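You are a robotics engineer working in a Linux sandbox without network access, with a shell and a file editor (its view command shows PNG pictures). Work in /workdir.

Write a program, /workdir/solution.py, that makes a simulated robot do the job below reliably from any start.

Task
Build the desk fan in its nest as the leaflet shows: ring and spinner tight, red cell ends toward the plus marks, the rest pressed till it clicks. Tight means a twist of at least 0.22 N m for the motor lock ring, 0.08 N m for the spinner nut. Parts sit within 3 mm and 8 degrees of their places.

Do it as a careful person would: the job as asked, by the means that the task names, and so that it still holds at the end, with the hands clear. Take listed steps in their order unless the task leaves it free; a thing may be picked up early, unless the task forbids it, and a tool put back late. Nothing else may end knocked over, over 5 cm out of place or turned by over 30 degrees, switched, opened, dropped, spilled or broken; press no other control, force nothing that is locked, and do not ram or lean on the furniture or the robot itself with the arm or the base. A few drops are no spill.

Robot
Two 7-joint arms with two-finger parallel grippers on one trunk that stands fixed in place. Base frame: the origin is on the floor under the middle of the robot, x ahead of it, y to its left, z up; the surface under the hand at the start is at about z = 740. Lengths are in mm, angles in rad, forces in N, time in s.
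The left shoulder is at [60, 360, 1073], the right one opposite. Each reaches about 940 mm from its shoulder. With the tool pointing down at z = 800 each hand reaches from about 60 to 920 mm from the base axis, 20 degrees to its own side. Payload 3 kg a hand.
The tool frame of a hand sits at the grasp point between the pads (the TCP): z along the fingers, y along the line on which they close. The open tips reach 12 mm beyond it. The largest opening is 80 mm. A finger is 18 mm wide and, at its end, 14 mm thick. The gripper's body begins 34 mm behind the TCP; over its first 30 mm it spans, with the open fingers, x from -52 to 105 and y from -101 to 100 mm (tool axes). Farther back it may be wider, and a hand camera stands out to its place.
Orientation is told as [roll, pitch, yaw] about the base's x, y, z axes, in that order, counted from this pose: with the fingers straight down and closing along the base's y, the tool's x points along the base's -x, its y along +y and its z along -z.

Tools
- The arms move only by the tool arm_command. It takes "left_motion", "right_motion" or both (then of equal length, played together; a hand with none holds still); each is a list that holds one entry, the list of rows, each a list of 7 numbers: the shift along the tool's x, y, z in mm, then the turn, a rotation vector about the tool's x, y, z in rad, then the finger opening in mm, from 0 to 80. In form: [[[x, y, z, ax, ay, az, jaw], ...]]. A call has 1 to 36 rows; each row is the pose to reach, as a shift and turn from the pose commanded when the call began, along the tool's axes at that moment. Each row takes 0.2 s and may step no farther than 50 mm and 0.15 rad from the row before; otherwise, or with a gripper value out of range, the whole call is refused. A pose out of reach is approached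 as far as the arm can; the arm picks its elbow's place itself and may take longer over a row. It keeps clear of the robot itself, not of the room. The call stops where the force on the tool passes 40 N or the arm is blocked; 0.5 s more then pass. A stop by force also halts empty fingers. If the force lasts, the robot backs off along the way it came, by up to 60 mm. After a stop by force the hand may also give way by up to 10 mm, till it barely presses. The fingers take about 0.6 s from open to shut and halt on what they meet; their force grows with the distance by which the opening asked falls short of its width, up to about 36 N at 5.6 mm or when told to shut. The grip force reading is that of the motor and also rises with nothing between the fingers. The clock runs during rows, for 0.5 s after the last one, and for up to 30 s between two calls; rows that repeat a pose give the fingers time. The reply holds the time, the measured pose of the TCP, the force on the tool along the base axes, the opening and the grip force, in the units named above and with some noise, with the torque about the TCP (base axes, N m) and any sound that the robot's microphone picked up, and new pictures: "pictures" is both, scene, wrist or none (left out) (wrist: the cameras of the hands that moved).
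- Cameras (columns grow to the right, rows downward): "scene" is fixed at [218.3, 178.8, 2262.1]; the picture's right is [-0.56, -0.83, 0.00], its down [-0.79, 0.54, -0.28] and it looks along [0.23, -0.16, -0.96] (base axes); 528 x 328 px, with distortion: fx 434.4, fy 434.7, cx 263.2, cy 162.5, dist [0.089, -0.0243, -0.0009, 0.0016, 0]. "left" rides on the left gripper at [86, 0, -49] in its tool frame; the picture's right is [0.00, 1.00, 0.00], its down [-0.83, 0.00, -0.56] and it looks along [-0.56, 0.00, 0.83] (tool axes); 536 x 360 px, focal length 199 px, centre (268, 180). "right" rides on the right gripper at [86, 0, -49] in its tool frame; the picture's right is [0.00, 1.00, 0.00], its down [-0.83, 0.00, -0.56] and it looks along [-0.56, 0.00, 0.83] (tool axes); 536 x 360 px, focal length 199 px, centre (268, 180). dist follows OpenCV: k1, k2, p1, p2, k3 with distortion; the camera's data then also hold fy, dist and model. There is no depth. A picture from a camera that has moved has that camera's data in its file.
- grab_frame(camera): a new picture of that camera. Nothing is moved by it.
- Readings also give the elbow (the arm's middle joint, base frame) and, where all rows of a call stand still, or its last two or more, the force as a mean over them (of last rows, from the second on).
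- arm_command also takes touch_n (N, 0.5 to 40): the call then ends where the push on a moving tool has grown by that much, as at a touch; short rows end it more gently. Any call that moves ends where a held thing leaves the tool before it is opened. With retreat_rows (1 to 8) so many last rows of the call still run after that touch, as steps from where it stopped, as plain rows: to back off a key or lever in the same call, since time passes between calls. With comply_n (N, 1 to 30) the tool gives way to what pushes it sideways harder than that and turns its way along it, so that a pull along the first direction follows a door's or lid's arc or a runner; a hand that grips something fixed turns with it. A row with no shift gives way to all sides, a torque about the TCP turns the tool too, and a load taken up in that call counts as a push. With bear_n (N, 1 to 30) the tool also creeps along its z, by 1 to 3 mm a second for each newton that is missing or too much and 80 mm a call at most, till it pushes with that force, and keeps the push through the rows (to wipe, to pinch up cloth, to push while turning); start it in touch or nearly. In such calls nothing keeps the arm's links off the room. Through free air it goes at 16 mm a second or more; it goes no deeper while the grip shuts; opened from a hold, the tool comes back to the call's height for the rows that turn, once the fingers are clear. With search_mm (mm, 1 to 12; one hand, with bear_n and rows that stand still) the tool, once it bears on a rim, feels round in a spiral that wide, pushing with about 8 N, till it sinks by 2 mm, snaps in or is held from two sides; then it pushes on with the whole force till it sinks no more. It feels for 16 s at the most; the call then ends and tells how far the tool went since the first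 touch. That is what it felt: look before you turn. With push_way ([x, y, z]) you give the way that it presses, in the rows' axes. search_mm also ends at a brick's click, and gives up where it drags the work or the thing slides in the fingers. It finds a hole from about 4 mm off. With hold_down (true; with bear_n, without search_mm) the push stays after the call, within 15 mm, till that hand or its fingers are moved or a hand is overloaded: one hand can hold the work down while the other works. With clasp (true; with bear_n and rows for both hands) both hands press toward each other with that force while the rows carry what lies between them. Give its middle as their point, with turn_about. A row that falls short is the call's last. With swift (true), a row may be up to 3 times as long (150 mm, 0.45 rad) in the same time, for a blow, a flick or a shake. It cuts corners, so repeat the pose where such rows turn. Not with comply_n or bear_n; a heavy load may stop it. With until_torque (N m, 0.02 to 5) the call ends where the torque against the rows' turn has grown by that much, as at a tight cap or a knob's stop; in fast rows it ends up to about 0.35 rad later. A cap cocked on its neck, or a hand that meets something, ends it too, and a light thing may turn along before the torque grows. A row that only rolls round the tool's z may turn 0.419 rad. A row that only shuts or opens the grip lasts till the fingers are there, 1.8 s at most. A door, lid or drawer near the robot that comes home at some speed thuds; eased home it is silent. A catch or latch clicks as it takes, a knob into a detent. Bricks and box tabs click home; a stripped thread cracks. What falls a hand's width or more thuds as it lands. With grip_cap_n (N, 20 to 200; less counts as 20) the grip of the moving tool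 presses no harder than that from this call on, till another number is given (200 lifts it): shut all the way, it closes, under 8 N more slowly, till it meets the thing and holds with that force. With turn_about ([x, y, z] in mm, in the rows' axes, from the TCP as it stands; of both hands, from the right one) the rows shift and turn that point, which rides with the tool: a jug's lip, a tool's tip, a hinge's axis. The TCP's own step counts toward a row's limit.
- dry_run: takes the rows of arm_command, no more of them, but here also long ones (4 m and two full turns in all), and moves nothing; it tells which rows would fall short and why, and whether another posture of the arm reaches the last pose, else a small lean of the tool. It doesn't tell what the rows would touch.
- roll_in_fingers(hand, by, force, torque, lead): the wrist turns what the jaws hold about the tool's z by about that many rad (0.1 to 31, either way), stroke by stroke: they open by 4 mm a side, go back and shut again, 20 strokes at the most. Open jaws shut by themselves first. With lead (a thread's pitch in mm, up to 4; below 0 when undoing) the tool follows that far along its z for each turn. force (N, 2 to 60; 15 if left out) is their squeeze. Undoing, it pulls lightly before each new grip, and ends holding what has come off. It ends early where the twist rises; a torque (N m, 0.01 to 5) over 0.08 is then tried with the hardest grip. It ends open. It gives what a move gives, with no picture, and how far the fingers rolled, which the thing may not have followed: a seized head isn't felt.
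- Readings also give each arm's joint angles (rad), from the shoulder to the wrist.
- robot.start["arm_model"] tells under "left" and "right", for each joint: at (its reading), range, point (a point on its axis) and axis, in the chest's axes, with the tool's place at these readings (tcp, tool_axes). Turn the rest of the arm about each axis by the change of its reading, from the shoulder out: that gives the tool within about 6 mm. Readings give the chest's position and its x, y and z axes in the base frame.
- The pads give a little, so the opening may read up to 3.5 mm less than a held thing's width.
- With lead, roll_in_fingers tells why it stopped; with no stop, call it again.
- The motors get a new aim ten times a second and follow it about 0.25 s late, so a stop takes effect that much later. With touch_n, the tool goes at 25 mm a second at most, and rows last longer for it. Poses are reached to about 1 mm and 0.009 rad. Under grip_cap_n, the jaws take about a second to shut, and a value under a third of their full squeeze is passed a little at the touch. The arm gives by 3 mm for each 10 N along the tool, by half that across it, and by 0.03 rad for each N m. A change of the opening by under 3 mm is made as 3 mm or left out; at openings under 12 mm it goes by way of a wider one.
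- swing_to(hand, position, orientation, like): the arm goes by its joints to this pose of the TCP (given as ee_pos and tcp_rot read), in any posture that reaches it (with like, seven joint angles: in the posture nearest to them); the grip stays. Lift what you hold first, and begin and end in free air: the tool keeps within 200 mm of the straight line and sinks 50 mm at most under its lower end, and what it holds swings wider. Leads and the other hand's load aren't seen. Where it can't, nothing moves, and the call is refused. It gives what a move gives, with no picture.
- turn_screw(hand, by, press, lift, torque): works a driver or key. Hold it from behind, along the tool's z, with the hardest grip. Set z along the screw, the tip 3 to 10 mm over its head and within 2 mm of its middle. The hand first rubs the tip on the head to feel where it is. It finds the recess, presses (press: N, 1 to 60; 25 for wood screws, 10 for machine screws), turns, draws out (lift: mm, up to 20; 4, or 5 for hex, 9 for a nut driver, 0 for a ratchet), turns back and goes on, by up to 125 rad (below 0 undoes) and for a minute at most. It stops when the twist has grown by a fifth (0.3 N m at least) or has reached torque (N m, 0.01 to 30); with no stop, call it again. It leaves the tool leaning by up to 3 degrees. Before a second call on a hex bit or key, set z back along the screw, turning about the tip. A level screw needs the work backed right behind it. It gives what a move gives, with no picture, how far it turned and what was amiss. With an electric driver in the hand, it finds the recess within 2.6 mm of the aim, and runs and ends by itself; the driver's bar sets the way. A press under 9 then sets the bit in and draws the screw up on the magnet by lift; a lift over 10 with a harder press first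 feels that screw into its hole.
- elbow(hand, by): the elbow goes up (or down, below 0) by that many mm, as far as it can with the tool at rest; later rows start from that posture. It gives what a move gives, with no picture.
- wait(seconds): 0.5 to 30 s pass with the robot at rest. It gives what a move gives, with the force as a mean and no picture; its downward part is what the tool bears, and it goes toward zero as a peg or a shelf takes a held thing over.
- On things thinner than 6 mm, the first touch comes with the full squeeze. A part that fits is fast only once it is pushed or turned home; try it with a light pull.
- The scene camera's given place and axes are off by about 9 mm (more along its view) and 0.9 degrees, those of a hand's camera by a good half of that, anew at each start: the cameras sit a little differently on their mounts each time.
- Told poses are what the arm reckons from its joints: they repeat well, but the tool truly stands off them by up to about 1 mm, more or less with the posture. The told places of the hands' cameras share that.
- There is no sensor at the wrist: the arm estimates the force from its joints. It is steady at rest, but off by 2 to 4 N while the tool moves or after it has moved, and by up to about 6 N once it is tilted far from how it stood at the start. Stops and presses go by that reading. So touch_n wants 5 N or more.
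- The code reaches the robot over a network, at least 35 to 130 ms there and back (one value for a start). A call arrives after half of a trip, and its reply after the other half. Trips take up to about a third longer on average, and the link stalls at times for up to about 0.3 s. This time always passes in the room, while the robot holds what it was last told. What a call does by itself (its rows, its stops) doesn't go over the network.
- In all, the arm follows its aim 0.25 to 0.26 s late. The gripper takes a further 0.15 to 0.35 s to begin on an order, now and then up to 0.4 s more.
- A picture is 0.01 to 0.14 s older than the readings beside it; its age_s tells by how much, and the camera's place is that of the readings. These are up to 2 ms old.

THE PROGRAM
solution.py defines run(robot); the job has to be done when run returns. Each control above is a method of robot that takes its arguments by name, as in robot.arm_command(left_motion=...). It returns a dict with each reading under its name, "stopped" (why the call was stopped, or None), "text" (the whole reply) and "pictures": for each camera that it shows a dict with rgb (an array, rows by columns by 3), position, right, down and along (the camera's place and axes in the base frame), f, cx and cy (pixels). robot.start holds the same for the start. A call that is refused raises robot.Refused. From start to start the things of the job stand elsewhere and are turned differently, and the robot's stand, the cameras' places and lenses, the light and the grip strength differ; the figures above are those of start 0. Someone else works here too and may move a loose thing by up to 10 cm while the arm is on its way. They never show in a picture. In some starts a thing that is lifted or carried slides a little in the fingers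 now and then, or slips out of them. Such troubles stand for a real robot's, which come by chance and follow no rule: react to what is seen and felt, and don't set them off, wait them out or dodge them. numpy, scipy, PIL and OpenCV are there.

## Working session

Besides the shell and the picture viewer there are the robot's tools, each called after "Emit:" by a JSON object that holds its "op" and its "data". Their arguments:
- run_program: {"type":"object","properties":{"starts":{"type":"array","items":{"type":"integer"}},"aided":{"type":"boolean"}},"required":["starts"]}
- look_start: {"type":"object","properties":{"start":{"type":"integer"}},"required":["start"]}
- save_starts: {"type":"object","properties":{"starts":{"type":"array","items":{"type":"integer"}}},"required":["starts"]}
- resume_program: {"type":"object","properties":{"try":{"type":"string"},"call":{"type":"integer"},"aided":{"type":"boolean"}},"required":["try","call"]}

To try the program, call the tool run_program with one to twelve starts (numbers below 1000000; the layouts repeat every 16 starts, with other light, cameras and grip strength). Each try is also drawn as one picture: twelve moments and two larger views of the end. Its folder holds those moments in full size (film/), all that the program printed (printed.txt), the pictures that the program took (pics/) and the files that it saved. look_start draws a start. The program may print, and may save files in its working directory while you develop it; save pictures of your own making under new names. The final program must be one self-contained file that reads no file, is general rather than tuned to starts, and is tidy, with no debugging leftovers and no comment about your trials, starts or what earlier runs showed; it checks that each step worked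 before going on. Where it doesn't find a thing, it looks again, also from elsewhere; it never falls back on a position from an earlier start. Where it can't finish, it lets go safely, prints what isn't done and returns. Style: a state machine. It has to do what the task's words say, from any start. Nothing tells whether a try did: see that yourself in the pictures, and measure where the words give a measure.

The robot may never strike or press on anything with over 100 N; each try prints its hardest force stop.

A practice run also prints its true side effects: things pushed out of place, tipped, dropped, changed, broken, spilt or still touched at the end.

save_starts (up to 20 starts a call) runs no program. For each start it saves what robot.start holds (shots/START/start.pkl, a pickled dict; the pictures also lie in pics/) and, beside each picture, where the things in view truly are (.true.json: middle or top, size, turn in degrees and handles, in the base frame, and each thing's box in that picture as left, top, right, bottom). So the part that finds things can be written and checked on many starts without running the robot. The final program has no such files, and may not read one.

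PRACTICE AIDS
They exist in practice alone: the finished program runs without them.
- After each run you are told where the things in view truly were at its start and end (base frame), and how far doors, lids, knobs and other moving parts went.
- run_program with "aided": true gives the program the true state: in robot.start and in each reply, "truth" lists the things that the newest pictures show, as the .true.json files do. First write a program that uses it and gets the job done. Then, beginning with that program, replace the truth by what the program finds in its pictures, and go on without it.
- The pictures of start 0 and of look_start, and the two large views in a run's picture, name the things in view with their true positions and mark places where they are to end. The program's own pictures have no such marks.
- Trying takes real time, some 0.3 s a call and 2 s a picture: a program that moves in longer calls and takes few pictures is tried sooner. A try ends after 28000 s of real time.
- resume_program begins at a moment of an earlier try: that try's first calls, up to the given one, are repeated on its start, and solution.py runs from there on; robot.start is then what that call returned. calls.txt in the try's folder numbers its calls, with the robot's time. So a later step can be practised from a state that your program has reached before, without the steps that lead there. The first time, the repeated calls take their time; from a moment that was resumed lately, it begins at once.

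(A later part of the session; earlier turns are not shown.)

View /workdir/tmp/a.png

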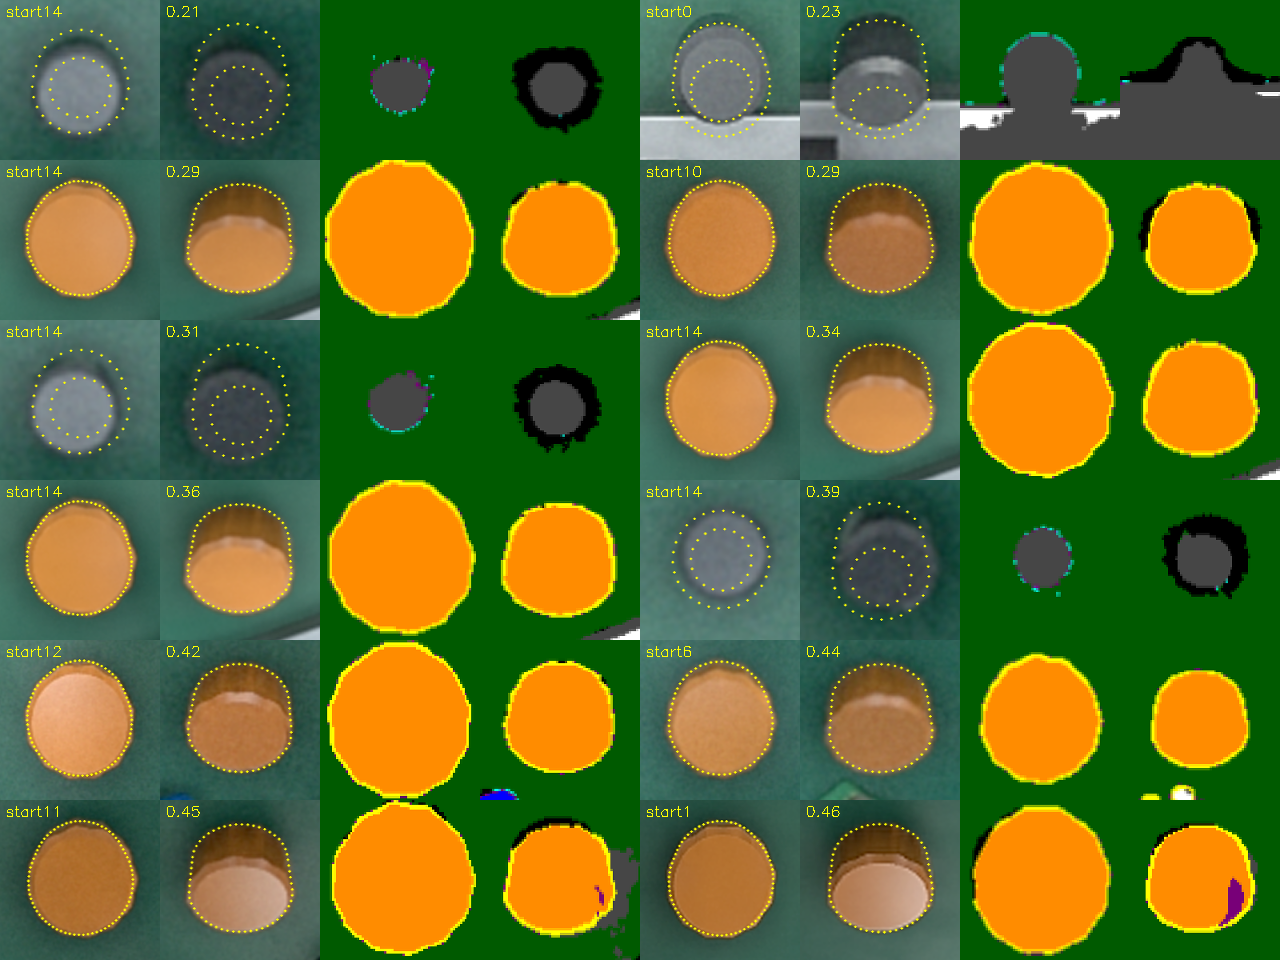

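```bash
cd /workdir && ls && wc -l src/* && cat src/p1_head.py src/p1k_kit.py src/p1s_steps.py
```

```text
dev
pics
runs
shots
solution.py
src
src_old1
start0
tmp
   89 src/p1_head.py
  158 src/p1k_kit.py
   37 src/p1s_steps.py
  188 src/p2_arm.py
   21 src/p3_map.py
  268 src/p4_plan.py
  186 src/p6_view.py
  178 src/p7_find.py
   53 src/p8_table.py
  369 src/p9_job.py
 1547 total
"""Builds the desk fan in its nest, step by step as the leaflet shows.

Lengths are in mm, angles in rad.  Heights named `tall`, `tip`, `seat` and the like count from
the table top; poses are in the robot's base frame.
"""
from dataclasses import dataclass, replace
from enum import Enum, auto
from functools import cached_property
from itertools import permutations, product

import cv2
import numpy as np
from scipy import ndimage
from scipy.optimize import least_squares
from scipy.spatial.transform import Rotation

PI = np.pi
UP = np.array([0.0, 0.0, 1.0])
TABLE = 740.0


class Setback(Exception):
    """A step did not go as meant; the job looks afresh and tries again."""


def spin(angle):
    """Rotation about the vertical."""
    c, s = np.cos(angle), np.sin(angle)
    return np.array([[c, -s, 0.0], [s, c, 0.0], [0.0, 0.0, 1.0]])


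def heading(angle):
    return np.array([np.cos(angle), np.sin(angle), 0.0])


def wrap(angle, period=2 * PI):
    return (angle + period / 2) % period - period / 2


def at_height(point, z):
    return np.array([point[0], point[1], z], float)


def apart(a, b):
    """Distance on the table."""
    return float(np.hypot(a[0] - b[0], a[1] - b[1]))


def lattice(xs, ys, zs):
    return np.array(list(product(np.atleast_1d(xs), np.atleast_1d(ys), np.atleast_1d(zs))), float)


def lathe(*profile, x=0.0, y=0.0):
    """Circles round an upright axis, each given by its radius and height."""
    turns = np.arange(32) * PI / 16
    return np.array([(x + r * np.cos(turn), y + r * np.sin(turn), z) for r, z in profile for turn in turns])


@dataclass(frozen=True)
class Pose:
    """Place and axes of a thing; a part's origin is the middle of its underside."""
    pos: np.ndarray
    rot: np.ndarray

    @property
    def yaw(self):
        return float(np.arctan2(self.rot[1, 0], self.rot[0, 0]))

    def point(self, local):
        return np.asarray(local, float) @ self.rot.T + self.pos

    def local(self, point):
        return (np.asarray(point, float) - self.pos) @ self.rot

    def then(self, other):
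        return Pose(self.point(other.pos), self.rot @ other.rot)

    def inverse(self):
        return Pose(-self.pos @ self.rot, self.rot.T)

    def raised(self, by):
        return Pose(self.pos + by * UP, self.rot)

    def turned(self, rotation, about):
        """The pose after a turn, given as a rotation vector, about a point."""
        rot = Rotation.from_rotvec(rotation).as_matrix()
        return Pose(about + rot @ (self.pos - about), rot @ self.rot)


# ---------------------------------------------------------------------------------------------
# The kit
# ---------------------------------------------------------------------------------------------

class Colour(Enum):
    """Ranges of log(red / green), of log(blue / green), and of brightness over the table's."""
    GREEN = (-1.8, -0.27), (-0.6, -0.115), (0, 2.2)
    TEAL = (-1.8, -0.3), (-0.115, -0.005), (0, 9)
    SKY = (-0.8, -0.25), (-0.005, 0.2), (0.5, 9)
    BLUE = (-2.5, -0.15), (0.2, 2), (0, 9)
    MINT = (-0.3, -0.1), (-0.115, 0.12), (1.45, 9)
    PINK = (0.14, 0.68), (-0.08, 0.22), (0, 9)
    RED = (0.68, 3), (-0.2, 0.7), (0, 9)
    ORANGE = (0.3, 1.5), (-3, -0.2), (0, 9)
    GOLD = (-0.22, 0.3), (-3, -0.2), (0, 9)
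    BLACK = (-1.8, 0.17), (-0.6, 0.25), (0, 0.5)
    DARK = (-0.27, 0.14), (-0.2, 0.25), (0, 1.65)
    PALE = (-0.25, 0.14), (-0.2, 0.2), (1.45, 9)


GREEN, TEAL, SKY, BLUE, MINT, PINK, RED, ORANGE, GOLD, BLACK, DARK, PALE = Colour


@dataclass(frozen=True, eq=False)
class Patch:
    """A convex piece of a part that stands out in pictures."""
    corners: np.ndarray
    colours: tuple = ()     # none for a hole, which is darker than what is round it
    facing: tuple = None    # the side from which a flat piece is seen
    filled: bool = True     # whether it has these colours throughout
    edged: bool = True      # whether they end at its outline


def face(radius, z, *colours):
    return Patch(lathe((radius, z)), colours, UP, edged=False)


def hole(radius, z, facing=UP, x=0.0, y=0.0):
    return Patch(lathe((radius, z), x=x, y=y), facing=facing, filled=False)


@dataclass(frozen=True)
class Grip:
    """A way to take a part."""
    width: float            # between the pads
    tip: float              # height of the fingertips over the part's underside
    flats: float = None     # tool yaw, from the part's own, that closes on its sides; None is any
    along: tuple = (0.0,)   # how far from its middle the TCP may be, across the closing line
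    fits: bool = True       # whether the part can be fitted from this grip, or only moved
    cost: float = 0.0
    skew: float = 0.0       # the pads come askew by this angle and turn the part as they shut


@dataclass(frozen=True, eq=False)
class Kind:
    """A kind of part as it rests on the table."""
    name: str
    half: tuple             # half length and half width of its footprint
    tall: float
    symmetry: float         # it is the same after this turn; 0 if it is round
    grips: tuple
    looks: tuple            # its patches; it is sought by the first
    fallen: int = 0         # quarter turns that it lies from upright

    @property
    def radius(self):
        return float(np.hypot(*self.half)) if self.half[0] != self.half[1] else self.half[0] + 22 * (self is GUARD)


def round_grips(width, tip):
    """The usual grip on a round part, and those for one that stands close to something."""
    return (Grip(width, tip), Grip(width, tip, along=(-4.0, 4.0), cost=1.0),
            Grip(width, tip + 4.5, along=(0.0, -4.0, 4.0), fits=False, cost=1.5))


def threaded_grips(width, tip, higher):
    return Grip(width, tip), Grip(width, higher, along=(0.0, -4.0, 4.0), fits=False, cost=1.0)


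def lying(profile):
    """A turned shape with its axis along x, resting on its side."""
    return lathe(*profile)[:, [2, 1, 0]] + max(r for r, _ in profile) * UP


FOOT = -124.0               # the middle of the fan's foot, in x from its hub
CORNERS = tuple(product((61.5, -61.5), repeat=2))
MOTOR_CAN = np.clip(lathe((17, 0), (17, 25)), (-14, -17, 0), (14, 17, 25))
MOTOR_BUSH = Patch(lathe((5, 25), (5, 29)), (GOLD,), filled=False)

MOTOR = Kind("fan motor", (14, 17), 58, PI,
             (Grip(28, 17, PI / 2), Grip(34, 17, 0.0, fits=False), Grip(6, 40, fits=False, cost=1.0)),
             (Patch(MOTOR_CAN[32:], (PALE, GOLD, DARK), UP), MOTOR_BUSH))
RING = Kind("motor lock ring", (26.5, 26.5), 20, 0, threaded_grips(52.5, 6, 12),
            (Patch(lathe((26.3, 0), (26.3, 20)), (DARK, BLACK)), hole(8.3, 20), hole(22.5, 0, -UP)))
PROPELLER = Kind("fan propeller", (61, 61), 21, 0, (Grip(32, 15.5),),
                 (Patch(lathe((59, 11)), (SKY, MINT), edged=False),
                  face(16, 21, SKY, MINT), hole(3.2, 21)))
NUT = Kind("spinner nut", (13, 13), 14, 0, threaded_grips(26, 4, 8),
           (Patch(lathe((12.8, 0), (12.8, 12), (11.5, 14)), (ORANGE, GOLD)), hole(3.3, 0, -UP)))
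GUARD = Kind("front guard", (74, 74), 46, PI / 2, (Grip(42, 32),),
             (Patch(lathe((74, 0), (74, 8), (70, 16), (65, 20), (47, 29), (21, 40)), (PINK,), filled=False),
              *(Patch(lathe((9, 0), (9, 4), x=x, y=y), (PINK,), filled=False) for x, y in CORNERS),
              *(hole(3.7, 4, x=x, y=y) for x, y in CORNERS)))
CAP = Kind("retaining cap", (8, 8), 13, 0, round_grips(16, 3),
           (Patch(lathe((8, 0), (8, 12), (7.2, 13)), (DARK, BLACK)), face(5, 13, DARK, PALE), hole(3.5, 0, -UP)))
CENTRE_CAP = Kind("centre cap", (15, 15), 9.5, 0, round_grips(30, 2.5)[:2],
                  (Patch(lathe((15, 0), (15, 7), (13.5, 9.5)), (PALE, DARK), filled=False),
                   face(9, 9.5, PALE), hole(10.5, 9.5), hole(4.5, 0, -UP)))
CELL = Kind("battery cell", (32.5, 9), 18, 2 * PI,
            (Grip(18, 6, 0.0), Grip(18, 6, 0.0, (0.0, -12.0, 12.0, -22.0, 22.0), False),
             Grip(65, 5, PI / 2, fits=False, cost=1.0),
             *(Grip(18, 6, 0.0, (0.0, -12.0, 12.0), False, 3.0, skew) for skew in (-0.45, 0.45))),
            (Patch(lying(((9, -32.5), (9, 31.5))), (BLUE, SKY, PINK, RED)),
             Patch(lying(((9, 22), (9, 31.5))), (PINK, RED), filled=False)))
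BOARD = Kind("speed board", (21, 16), 32, PI, (Grip(6, 15), Grip(6, 21, fits=False, cost=1.0)),
             (Patch(lattice((-6.5, 6.5), (-6.5, 6.5), (2, 12)), (BLUE, SKY), filled=False),
              *(Patch(lathe((4.3, 2), x=x), (GOLD,), UP, filled=False) for x in (-16, 16))))
COVER = Kind("foot cover", (100, 24), 20, PI,
             (Grip(48, 13, 0.0, (68.0,)), Grip(48, 10, 0.0, (0.0, -30.0, 30.0, -62.0, 62.0), False)),
             (Patch(lattice((-99.8, 99.8), (-23.8, 23.8), (0, 20)), (PINK,)), hole(4, 20)))
KNOB = Kind("speed knob", (12, 12), 15, 0, round_grips(24, 4),
            (Patch(lathe((11.8, 0), (11.8, 13.5), (10.8, 15)), (TEAL, MINT)), hole(3.2, 0, -UP)))
HOLDER = Kind("cell holder", (36, 26), 10, PI, (), (Patch(lattice((-36, 36), (-26, 26), (0, 6)), (DARK, BLACK)),))


def toppled(kind, quarters, roll=0.0, looks=None):
    """A part as it rests after quarter turns that first bring its top toward x."""
    looks = looks or kind.looks
    rot = Rotation.from_rotvec([0, quarters * PI / 2, 0]).as_matrix() @ spin(roll)
    body = looks[0].corners @ rot.T
    low, high = body.min(axis=0), body.max(axis=0)
    pose = Pose(-at_height((low + high) / 2, low[2]), rot)
    looks = tuple(replace(patch, corners=pose.point(patch.corners),
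                          facing=None if patch.facing is None else rot @ patch.facing) for patch in looks)
    half, tall = np.round((high - low)[:2] / 2, 1), high[2] - low[2]
    grip = Grip(2 * half[1], max(2.0, tall / 2 - 7), 0.0 if quarters == 1 else None, fits=False)
    return Kind(kind.name, tuple(half), tall, 2 * PI if quarters == 1 else 0, (grip,), looks, quarters)


MOTOR_SIDE = (Patch(MOTOR_CAN, (PALE, DARK)), MOTOR_BUSH, Patch(lathe((3, 29), (3, 58)), (PALE, DARK), filled=False))
KINDS = (MOTOR, RING, PROPELLER, NUT, GUARD, CAP, CENTRE_CAP, CELL, BOARD, COVER, KNOB, HOLDER,
         *(toppled(MOTOR, 1, roll, MOTOR_SIDE) for roll in (0, PI / 2)),
         *(toppled(kind, quarters) for kind in (RING, NUT, CAP, CENTRE_CAP, KNOB) for quarters in (1, 2)))


@dataclass(eq=False)
class Part:
    kind: Kind
    pose: Pose
    evidence: float = 1.0

    def covers(self, point, margin):
        offset = abs(self.pose.local(point)[:2])
        if self.kind.half[0] == self.kind.half[1]:
            return np.linalg.norm(offset) < self.kind.half[0] + margin
        return all(offset < np.add(self.kind.half, margin))


# ---------------------------------------------------------------------------------------------
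# The leaflet's steps
# ---------------------------------------------------------------------------------------------

@dataclass(frozen=True, eq=False)
class Step:
    """One part and its place in the body's frame: origin under the hub, foot toward -x."""
    kind: Kind
    place: tuple
    rim: float              # height of the part's underside when it rests on the rim of its place
    seat: float             # ... and when it is home
    turn: float = 0.0
    push: float = 12.0      # the force with which it is put in
    press: float = 20.0     # ... and the most with which it is pressed home
    click: bool = False     # whether it is held by a catch
    thread: tuple = None    # pitch, tightening torque in N m, squeeze in N
    lean: float = 0.0       # the hand turns it so far about its own length, to keep off the guard
    swings: bool = False    # it is held near one end, so it may swing in the fingers
    straddle: float = 0.0   # the opening of the fingers that press it, to either side of a shaft
    beside: float = 0.0     # ... or how far from its middle they press, along the foot


STEPS = (
    Step(MOTOR, (0, 0), 23, 9, PI / 2),
    Step(RING, (0, 0), 23, 16, push=6, press=8, thread=(2, 0.3, 30), straddle=22),
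    Step(PROPELLER, (0, 0), 67, 38, straddle=13),
    Step(NUT, (0, 0), 67, 59, push=5, press=8, thread=(1, 0.12, 20)),
    Step(GUARD, (0, 0), 59, 46),
    *(Step(CAP, corner, 59, 50, push=11.5, press=13, click=True) for corner in CORNERS),    # more would tip the body
    Step(CENTRE_CAP, (0, 0), 92, 87, push=14, click=True),
    *(Step(CELL, (FOOT, y), 24, 10, -PI / 2, push=6, press=22, click=True, lean=0.14) for y in (-59, 59)),
    Step(BOARD, (FOOT, 0), 22, 15, PI / 2),
    Step(COVER, (FOOT, 0), 29, 16, PI / 2, push=8, press=30, click=True, swings=True, beside=22),
    Step(KNOB, (FOOT, 0), 47, 37, push=14, press=25, click=True),
)
```

```bash
cd /workdir && cat src/p6_view.py src/p7_find.py
```

```text
# ---------------------------------------------------------------------------------------------
# Pictures
# ---------------------------------------------------------------------------------------------

def sample(image, pixels):
    """The image's values at these pixels; beyond its border they repeat."""
    flat = np.asarray(pixels, np.float32).reshape(-1, pixels.shape[-2], 2)
    values = cv2.remap(image, flat, None, cv2.INTER_LINEAR, borderMode=cv2.BORDER_REPLICATE)
    return values.reshape(pixels.shape[:-1] + image.shape[2:])


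def blur(image, sigma):
    return cv2.GaussianBlur(image, (0, 0), sigma)


def summit(values, index):
    """Where, to a fraction of a step, a row of values peaks beside this index."""
    if not 0 < index < len(values) - 1:
        return float(index)
    before, top, after = values[index - 1:index + 2]
    return index + float(np.clip(0.5 * (before - after) / min(before - 2 * top + after, -1e-9), -0.5, 0.5))


class View:
    """A picture from a hand's camera."""

    def __init__(self, arm):
        picture = arm.link.reply["pictures"][arm.side]
        self.arm, self.tool, self.opening = arm, arm.pose, arm.opening
        self.rgb = picture["rgb"].astype(np.float32)
        self.focal, self.centre = picture["f"], np.array([picture["cx"], picture["cy"]])
        axes = np.column_stack([picture[name] for name in ("right", "down", "along")])
        self.told = Pose(np.array(picture["position"], float), Rotation.from_matrix(axes).as_matrix())
        self.open = self.unmasked()
        self.masks = {}

    @property
    def camera(self):
        return self.told.then(self.arm.mount)

    def project(self, points, camera=None):
        local = (camera or self.camera).local(points)
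        return self.centre + self.focal * local[..., :2] / np.maximum(local[..., 2:], 1)

    def cast(self, pixels, z):
        """The points at this height that the pixels show."""
        camera = self.camera
        rays = np.insert((np.asarray(pixels) - self.centre) / self.focal, 2, 1, axis=-1) @ camera.rot.T
        return camera.pos + rays * (z - camera.pos[2]) / np.minimum(rays[..., 2:], -1e-3)

    def unmasked(self):
        """The pixels that the hand's own fingers leave free."""
        mask = np.zeros(self.rgb.shape[:2], np.uint8)
        mask[2:-10, 2:-2] = 1
        for piece, side in product(FINGER_PIECES, (1, -1)):
            corners = self.project(self.tool.point((piece + [0, self.opening / 2, 0]) * [1, side, 1]))
            cv2.fillConvexPoly(mask, cv2.convexHull(np.clip(corners, -2000, 2000).astype(np.int32)), 0)
        return mask

    def shows(self, pixels):
        column, row = np.moveaxis(np.rint(np.clip(pixels, 0, np.array(self.open.shape[::-1]) - 1)).astype(int), -1, 0)
        return self.open[row, column] > 0

    @cached_property
    def tones(self):
        """Each pixel in the terms of Colour."""
        smooth = blur(self.rgb, 0.7) / self.arm.white
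        logs = np.log(smooth + 4)
        red, blue = logs[..., 0] - logs[..., 1], logs[..., 2] - logs[..., 1]
        table = smooth[(red < -0.35) & (blue < -0.14) & (self.open > 0), 1]
        return red, blue, smooth.max(axis=2) / (np.median(table) if len(table) > 500 else 85)

    def mask(self, colours):
        """1 for the pixels that have one of these colours."""
        if colours not in self.masks:
            self.masks[colours] = np.any([
                np.all([(low <= tone) & (tone < high) for tone, (low, high) in zip(self.tones, colour.value)], axis=0)
                for colour in colours], axis=0).astype(np.float32)
        return self.masks[colours]

    def field(self, patch):
        """An image that is higher by about 1 inside the patch than outside."""
        return self.mask(patch.colours) if patch.colours else 4 * self.channels["dark"]

    @cached_property
    def channels(self):
        """Redness, yellowness and darkness, for finding the fan's marks."""
        red, green, blue = np.log(np.moveaxis(self.rgb, -1, 0) + 12)
        return {"red": red - green, "yellow": (red + green) / 2 - blue, "dark": -(red + green) / 2}


FINGER_PIECES = (np.vstack([lattice((-10, 10), (0, 16), 13), lattice((-10, 10), (0, 19), -12)]),
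                 np.vstack([lattice((-11, 11), (7, 19), -8), lattice((-13, 13), (12, 31), -24),
                            lattice((-14, 14), (10, 31), -40)]))


# ---------------------------------------------------------------------------------------------
# The fan's marks
# ---------------------------------------------------------------------------------------------

@dataclass(frozen=True)
class Mark:
    """Paint or metal that lies flat in the fan's body."""
    point: tuple
    channel: str
    bars: tuple             # the half sizes of the rectangles that it is made of, and their offset in y

    def template(self, grain, reach=9):
        x, y = np.mgrid[-reach:reach + grain / 2:grain, -reach:reach + grain / 2:grain]
        cover = [np.clip((a - abs(x)) / grain + 0.5, 0, 1) * np.clip((b - abs(y - at)) / grain + 0.5, 0, 1)
                 for a, b, at in self.bars]
        return blur(np.max(cover, axis=0).astype(np.float32), 0.6 / grain)


PLUS_MARKS = tuple(Mark((FOOT, y, 8.8), "red", ((5.5, 1.2, 0), (1.2, 5.5, 0))) for y in (-73, 45))
MINUS_MARKS = tuple(Mark((FOOT, y, 8.8), "dark", ((5.5, 1.2, 0),)) for y in (-45, 73))
PADS = Mark((0, 0, 8.8), "yellow", ((2.5, 2, -6), (2.5, 2, 6)))
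MARKS = (*PLUS_MARKS, *MINUS_MARKS, PADS)


def spot_mark(view, fan, mark, within):
    """The pixel at which a mark shows within so many mm of its place, and how well it matches."""
    grain, reach = 0.4, 9.2
    steps = np.arange(-round((reach + within) / grain), round((reach + within) / grain) + 1) * grain
    pixels = view.project(fan.point(mark.point + lattice(steps, steps, 0)))
    flat = sample(view.channels[mark.channel], pixels.reshape(len(steps), len(steps), 2))
    match = cv2.matchTemplate(flat, mark.template(grain, reach), cv2.TM_CCOEFF_NORMED)
    row, column = np.unravel_index(match.argmax(), match.shape)
    shift = np.array([summit(match[:, column], row), summit(match[row], column)]) - (len(match) - 1) / 2
    found = mark.point + np.r_[shift * grain, 0]
    whole = view.shows(view.project(fan.point(found + lattice((-7, 0, 7), (-7, 0, 7), 0)))).all()
    return view.project(fan.point(found)), match.max() * whole


def find_fan(view):
    """The body's rough pose, from two plus marks that have their minus marks beside them, or None."""
    first, second = (np.array(mark.point) for mark in PLUS_MARKS)
    red = blur(view.channels["red"], 1.3) - blur(view.channels["red"], 4)
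    pale = blur(view.rgb.min(axis=2), 5) > 1.6 * np.median(view.rgb.min(axis=2))
    peaks = (red == ndimage.maximum_filter(red, 9)) & (red > 0.03) & pale & (view.open > 0)
    best, best_match = None, 0.5
    for a, b in permutations(view.cast(np.argwhere(peaks)[:, ::-1], TABLE + first[2]), 2):
        if abs(apart(a, b) - apart(first, second)) < 8 and apart(a, view.camera.pos) < 300:
            rot = spin(np.arctan2(a[0] - b[0], b[1] - a[1]))
            fan = Pose((a + b - rot @ (first + second)) / 2, rot)
            match = min(spot_mark(view, fan, mark, 3)[1] for mark in PLUS_MARKS + MINUS_MARKS)
            if match > best_match:
                best, best_match = fan, match
    return best


def measure_marks(views, fan, marks, within, calibrate=False):
    """The body's pose from its marks, or None; it may also find how the camera sits on its mount."""
    sightings = [(view, mark, pixel) for view, mark in product(views, marks)
                 for pixel, match in [spot_mark(view, fan, mark, within)] if match > 0.7]
    if len(sightings) < (8 if calibrate else 2):
        return None
    arm = views[0].arm

    def unpack(values):
        mount = Pose(values[3:6], Rotation.from_rotvec(values[6:] / 500).as_matrix()) if calibrate else arm.mount
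        return Pose(fan.pos + [values[0], values[1], 0], spin(values[2] / 200) @ fan.rot), mount

    def misses(values):
        body, mount = unpack(values)
        gaps = [view.project(body.point(mark.point), view.told.then(mount)) - pixel for view, mark, pixel in sightings]
        return np.r_[np.ravel(gaps), values / (40 if calibrate else 3)]

    result = least_squares(misses, np.zeros(9 if calibrate else 3), loss="soft_l1", f_scale=0.5)
    if np.median(abs(result.fun)) > 1.0:
        return None
    body, arm.mount = unpack(result.x)
    return body


def white_of(views, fan):
    """The tint in which a camera shows the grey nest plate."""
    shades = []
    for view in views:
        pixels = view.project(fan.point(lattice(np.arange(-84, 50, 6), (-108, -100, -92, 92, 100, 108), 6)))
        shades += list(sample(view.rgb, pixels)[view.shows(pixels)])
    shades = np.array([shade for shade in shades if shade.max() < 245]) + 1
    return np.median(shades / shades[:, 1:2], axis=0).astype(np.float32)



# ---------------------------------------------------------------------------------------------
# Finding parts
# ---------------------------------------------------------------------------------------------

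def in_front(view, corners, near=30.0):
    """The corners of a convex shape, cut off where it comes too near the camera's plane."""
    depths = view.camera.local(corners)[:, 2] - near
    far = depths >= 0
    share = (depths[far, None] / (depths[far, None] - depths[~far]))[..., None]
    cuts = corners[far, None] * (1 - share) + corners[~far] * share
    return np.vstack([corners[far], cuts.reshape(-1, 3)])


def outline(view, patch, pose):
    """Points along a patch's outline, their pixels and outward normals, as far as the view shows them."""
    corners = pose.point(patch.corners)
    sight = view.camera.pos - corners.mean(axis=0)
    turned_away = patch.facing is not None and pose.rot @ patch.facing @ sight < 0.3 * np.linalg.norm(sight)
    corners = in_front(view, corners)
    if turned_away or len(corners) < 3:
        return np.zeros((0, 3)), np.zeros((0, 2)), np.zeros((0, 2))
    pixels = view.project(corners)
    hull = cv2.convexHull(pixels.astype(np.float32), returnPoints=False).ravel()
    hull = np.r_[hull, hull[0]]
    sides = np.diff(pixels[hull], axis=0)
    lengths = np.linalg.norm(sides, axis=1) + 1e-9
    ends = np.r_[0, np.cumsum(lengths)]
    count = int(np.clip(ends[-1] / 2.5, 10, 160))
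    stops = (np.arange(count) + 0.5) * ends[-1] / count
    side = np.searchsorted(ends, stops) - 1
    share = ((stops - ends[side]) / lengths[side])[:, None]
    points = corners[hull[side]] * (1 - share) + corners[hull[side + 1]] * share
    normals = sides[side, ::-1] * [1, -1] / lengths[side, None]
    pixels = view.project(points)
    shown = view.shows(pixels + 2 * normals) & view.shows(pixels - 2 * normals)
    return points[shown], pixels[shown], normals[shown]


def likeness(views, kind, pose):
    """For each patch in view, from 0 to 1, how well the pictures agree with it."""
    scores = []
    for patch in kind.looks:
        edges, fills = [], []
        for view in views:
            _, pixels, normals = outline(view, patch, pose)
            if len(pixels):
                field = view.field(patch)
                middle = view.project(pose.point(patch.corners.mean(axis=0)))
                depth = np.minimum(2.0, 0.6 * np.linalg.norm(pixels - middle, axis=1, keepdims=True))
                inside, outside = sample(field, pixels - depth * normals), sample(field, pixels + 2.5 * normals)
                edges += list(np.clip(inside - outside, 0, 1) if patch.edged else np.ones(len(pixels)))
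                within = np.vstack([middle + share * (pixels - middle) for share in (0.45, 0.75)])
                fills += list(sample(field, within)[view.shows(within)])
        if len(edges) >= 6:
            scores.append(np.mean(edges) * (np.mean(fills) if patch.filled and fills else 1))
        else:
            scores.append(np.nan)
    return np.array(scores)


def edge_offsets(view, patch, pixels, normals, within):
    """How far along each normal the patch's edge is seen, and whether it is."""
    steps = np.arange(-within - 2.0, within + 2.1, 0.5)
    rays = pixels[:, None] + steps[:, None] * normals[:, None]
    shades, field = sample(view.rgb, rays), sample(view.field(patch), rays)
    slope = np.linalg.norm(shades[:, 5:-3] - shades[:, 3:-5], axis=2)
    agrees = np.clip(field[:, :-8] - field[:, 8:], 0, 1) * view.shows(rays[:, 4:-4])
    best = np.argmax(np.sqrt(slope) * agrees * np.exp(-(steps[4:-4] / within) ** 2 / 2), axis=1)
    offsets = np.array([summit(row, index) for row, index in zip(slope, best)]) / 2 - within
    return offsets, agrees[np.arange(len(best)), best] > 0.5


def align(views, kind, pose, ways=np.eye(3)[:2], axes=UP[None]):
    """The pose, shifted along `ways` and turned about `axes`, that lays the outlines on the edges seen."""
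    for within in (7, 4, 2.5, 2.5):
        rates, offsets = [], []
        for view, patch in product(views, [patch for patch in kind.looks if patch.edged]):
            points, pixels, normals = outline(view, patch, pose)
            if len(points):
                offset, seen = edge_offsets(view, patch, pixels, normals, within)
                motions = [*ways, *(np.cross(axis, points - pose.pos) / 50 for axis in axes)]
                rate = [((view.project(points + motion) - pixels) * normals).sum(axis=1) for motion in motions]
                rates += list(np.transpose(rate)[seen])
                offsets += list(offset[seen])
        if len(offsets) < 6:
            break
        rates, offsets, change = np.array(rates), np.array(offsets), np.zeros(len(ways) + len(axes))
        for scale in (within, within / 2, 0.7, 0.7):
            weighted = rates.T / (1 + ((offsets - rates @ change) / scale) ** 2)
            change = np.linalg.solve(weighted @ rates + 0.1 * np.eye(len(change)), weighted @ offsets)
        pose = pose.turned(change[len(ways):] @ axes / 50, pose.pos)
        pose = Pose(pose.pos + change[:len(ways)] @ ways, pose.rot)
    return pose


def swung(view, kind, pose):
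    """The pose of a long part that may have swung about the line between the pads, or None."""
    axes = view.tool.rot.T
    poses = [pose.turned(angle * axes[1], view.tool.pos) for angle in np.arange(-0.24, 0.24, 0.012)]
    pose = align([view], kind, max(poses, key=lambda pose: np.nansum(likeness([view], kind, pose))), axes, axes[1:])
    return pose if all(likeness([view], kind, pose) > 0.4) else None


def measure_by_part(views, fan, step):
    """The body's pose from a part that sits in it, or None; a cell has play along its length."""
    place = place_of(step, fan)
    pose = align(views, step.kind, place, place.rot.T[1:2] if step.kind is CELL else np.eye(3)[:2])
    return Pose(fan.pos + pose.pos - place.pos, fan.rot) if likeness(views, step.kind, pose)[0] > 0.4 else None


def overhead(views, field, points):
    """A field of the pictures as it would be seen from above at these points; steep views count most."""
    total, weight = np.zeros((2, *points.shape[:2]), np.float32)
    for view in views:
        pixels = view.project(points)
        sight = view.camera.pos - points
        steep = (sight[..., 2] ** 2 / (sight ** 2).sum(axis=2)) ** 3 * view.shows(pixels)
        total += steep * sample(field(view), pixels)
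        weight += steep
    return total / (weight + 1e-4)


def stencil(corners):
    """Two filters: the mean inside this outline, and the mean in a band round it."""
    size = int(np.linalg.norm(corners[:, :2], axis=1).max() / CELL_SIZE) + 6
    blob = np.zeros((2 * size + 1, 2 * size + 1), np.uint8)
    cv2.fillConvexPoly(blob, cv2.convexHull(np.rint(corners[:, 1::-1] / CELL_SIZE + size).astype(np.int32)), 1)
    gap = ndimage.distance_transform_edt(blob == 0)
    band = (gap > 1.5) & (gap < 4)
    return np.float32(blob / blob.sum()), np.float32(band / band.sum())


def candidates(views, kind, grid, ground, allowed):
    """Points of a grid at which a part of this kind may stand, with bare ground round it."""
    key = kind.looks[0]
    flat = overhead(views, lambda view: view.field(key), grid + key.corners[:, 2].mean() * UP)
    answers = []
    for yaw in np.arange(16) * PI / 16 if abs(kind.half[0] - kind.half[1]) > 5 else [0]:
        blob, band = stencil(key.corners @ spin(yaw).T)
        answers.append(cv2.filter2D(flat, -1, blob - band) * np.minimum(2 * cv2.filter2D(ground, -1, band), 1))
    answer = blur(np.max(answers, axis=0), 0.8)
    peaks = (answer == ndimage.maximum_filter(answer, 9)) & (answer > 0.2) & allowed
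    return grid[peaks][np.argsort(-answer[peaks])[:10]]


def examine(views, kind, point):
    """The part of this kind that best fits the pictures near a point."""
    views = [view for view in views if len(outline(view, kind.looks[0], Pose(point, np.eye(3)))[0]) >= 6]
    views = sorted(views, key=lambda view: np.linalg.norm(view.camera.pos - point))[:3]
    poses = [Pose(point, spin(yaw)) for yaw in np.arange(0, kind.symmetry or 0.1, PI / 18)]
    pose = max(poses, key=lambda pose: np.nansum(likeness(views[:2], kind, pose)))
    pose = align(views, kind, pose, axes=UP[None] * (kind.symmetry > 0))
    scores = likeness(views, kind, pose)
    faces = np.array([not patch.edged for patch in kind.looks[1:]], bool)
    key = scores[0] * np.nanprod(scores[1:][faces])
    return Part(kind, pose, float(key - 0.25 + np.nansum(scores[1:][~faces] - 0.25)) if key > 0.35 else 0.0)


def inspect(views, kinds, near):
    """The part that close pictures show about this point, or None."""
    starts = near + np.array([(0, 0, 0), (5, 0, 0), (-5, 0, 0), (0, 5, 0), (0, -5, 0)])
    part = max((examine(views, kind, start) for kind in kinds for start in starts), key=lambda part: part.evidence)
    return part if part.evidence > 0.25 else None


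def find_parts(views, kinds, grid, allowed=True):
    """The parts that the pictures show on a grid; of two that would overlap, the likelier counts."""
    ground = overhead(views, lambda view: view.mask((GREEN,)), grid)
    guesses = [examine(views, kind, point)
               for kind in kinds for point in candidates(views, kind, grid, ground, allowed)]
    parts = []
    for guess in sorted(guesses, key=lambda part: -part.evidence):
        if guess.evidence > 0.25 and not any(part.covers(guess.pose.pos, 5) or guess.covers(part.pose.pos, 5)
                                          for part in parts):
            parts.append(guess)
    return parts
```

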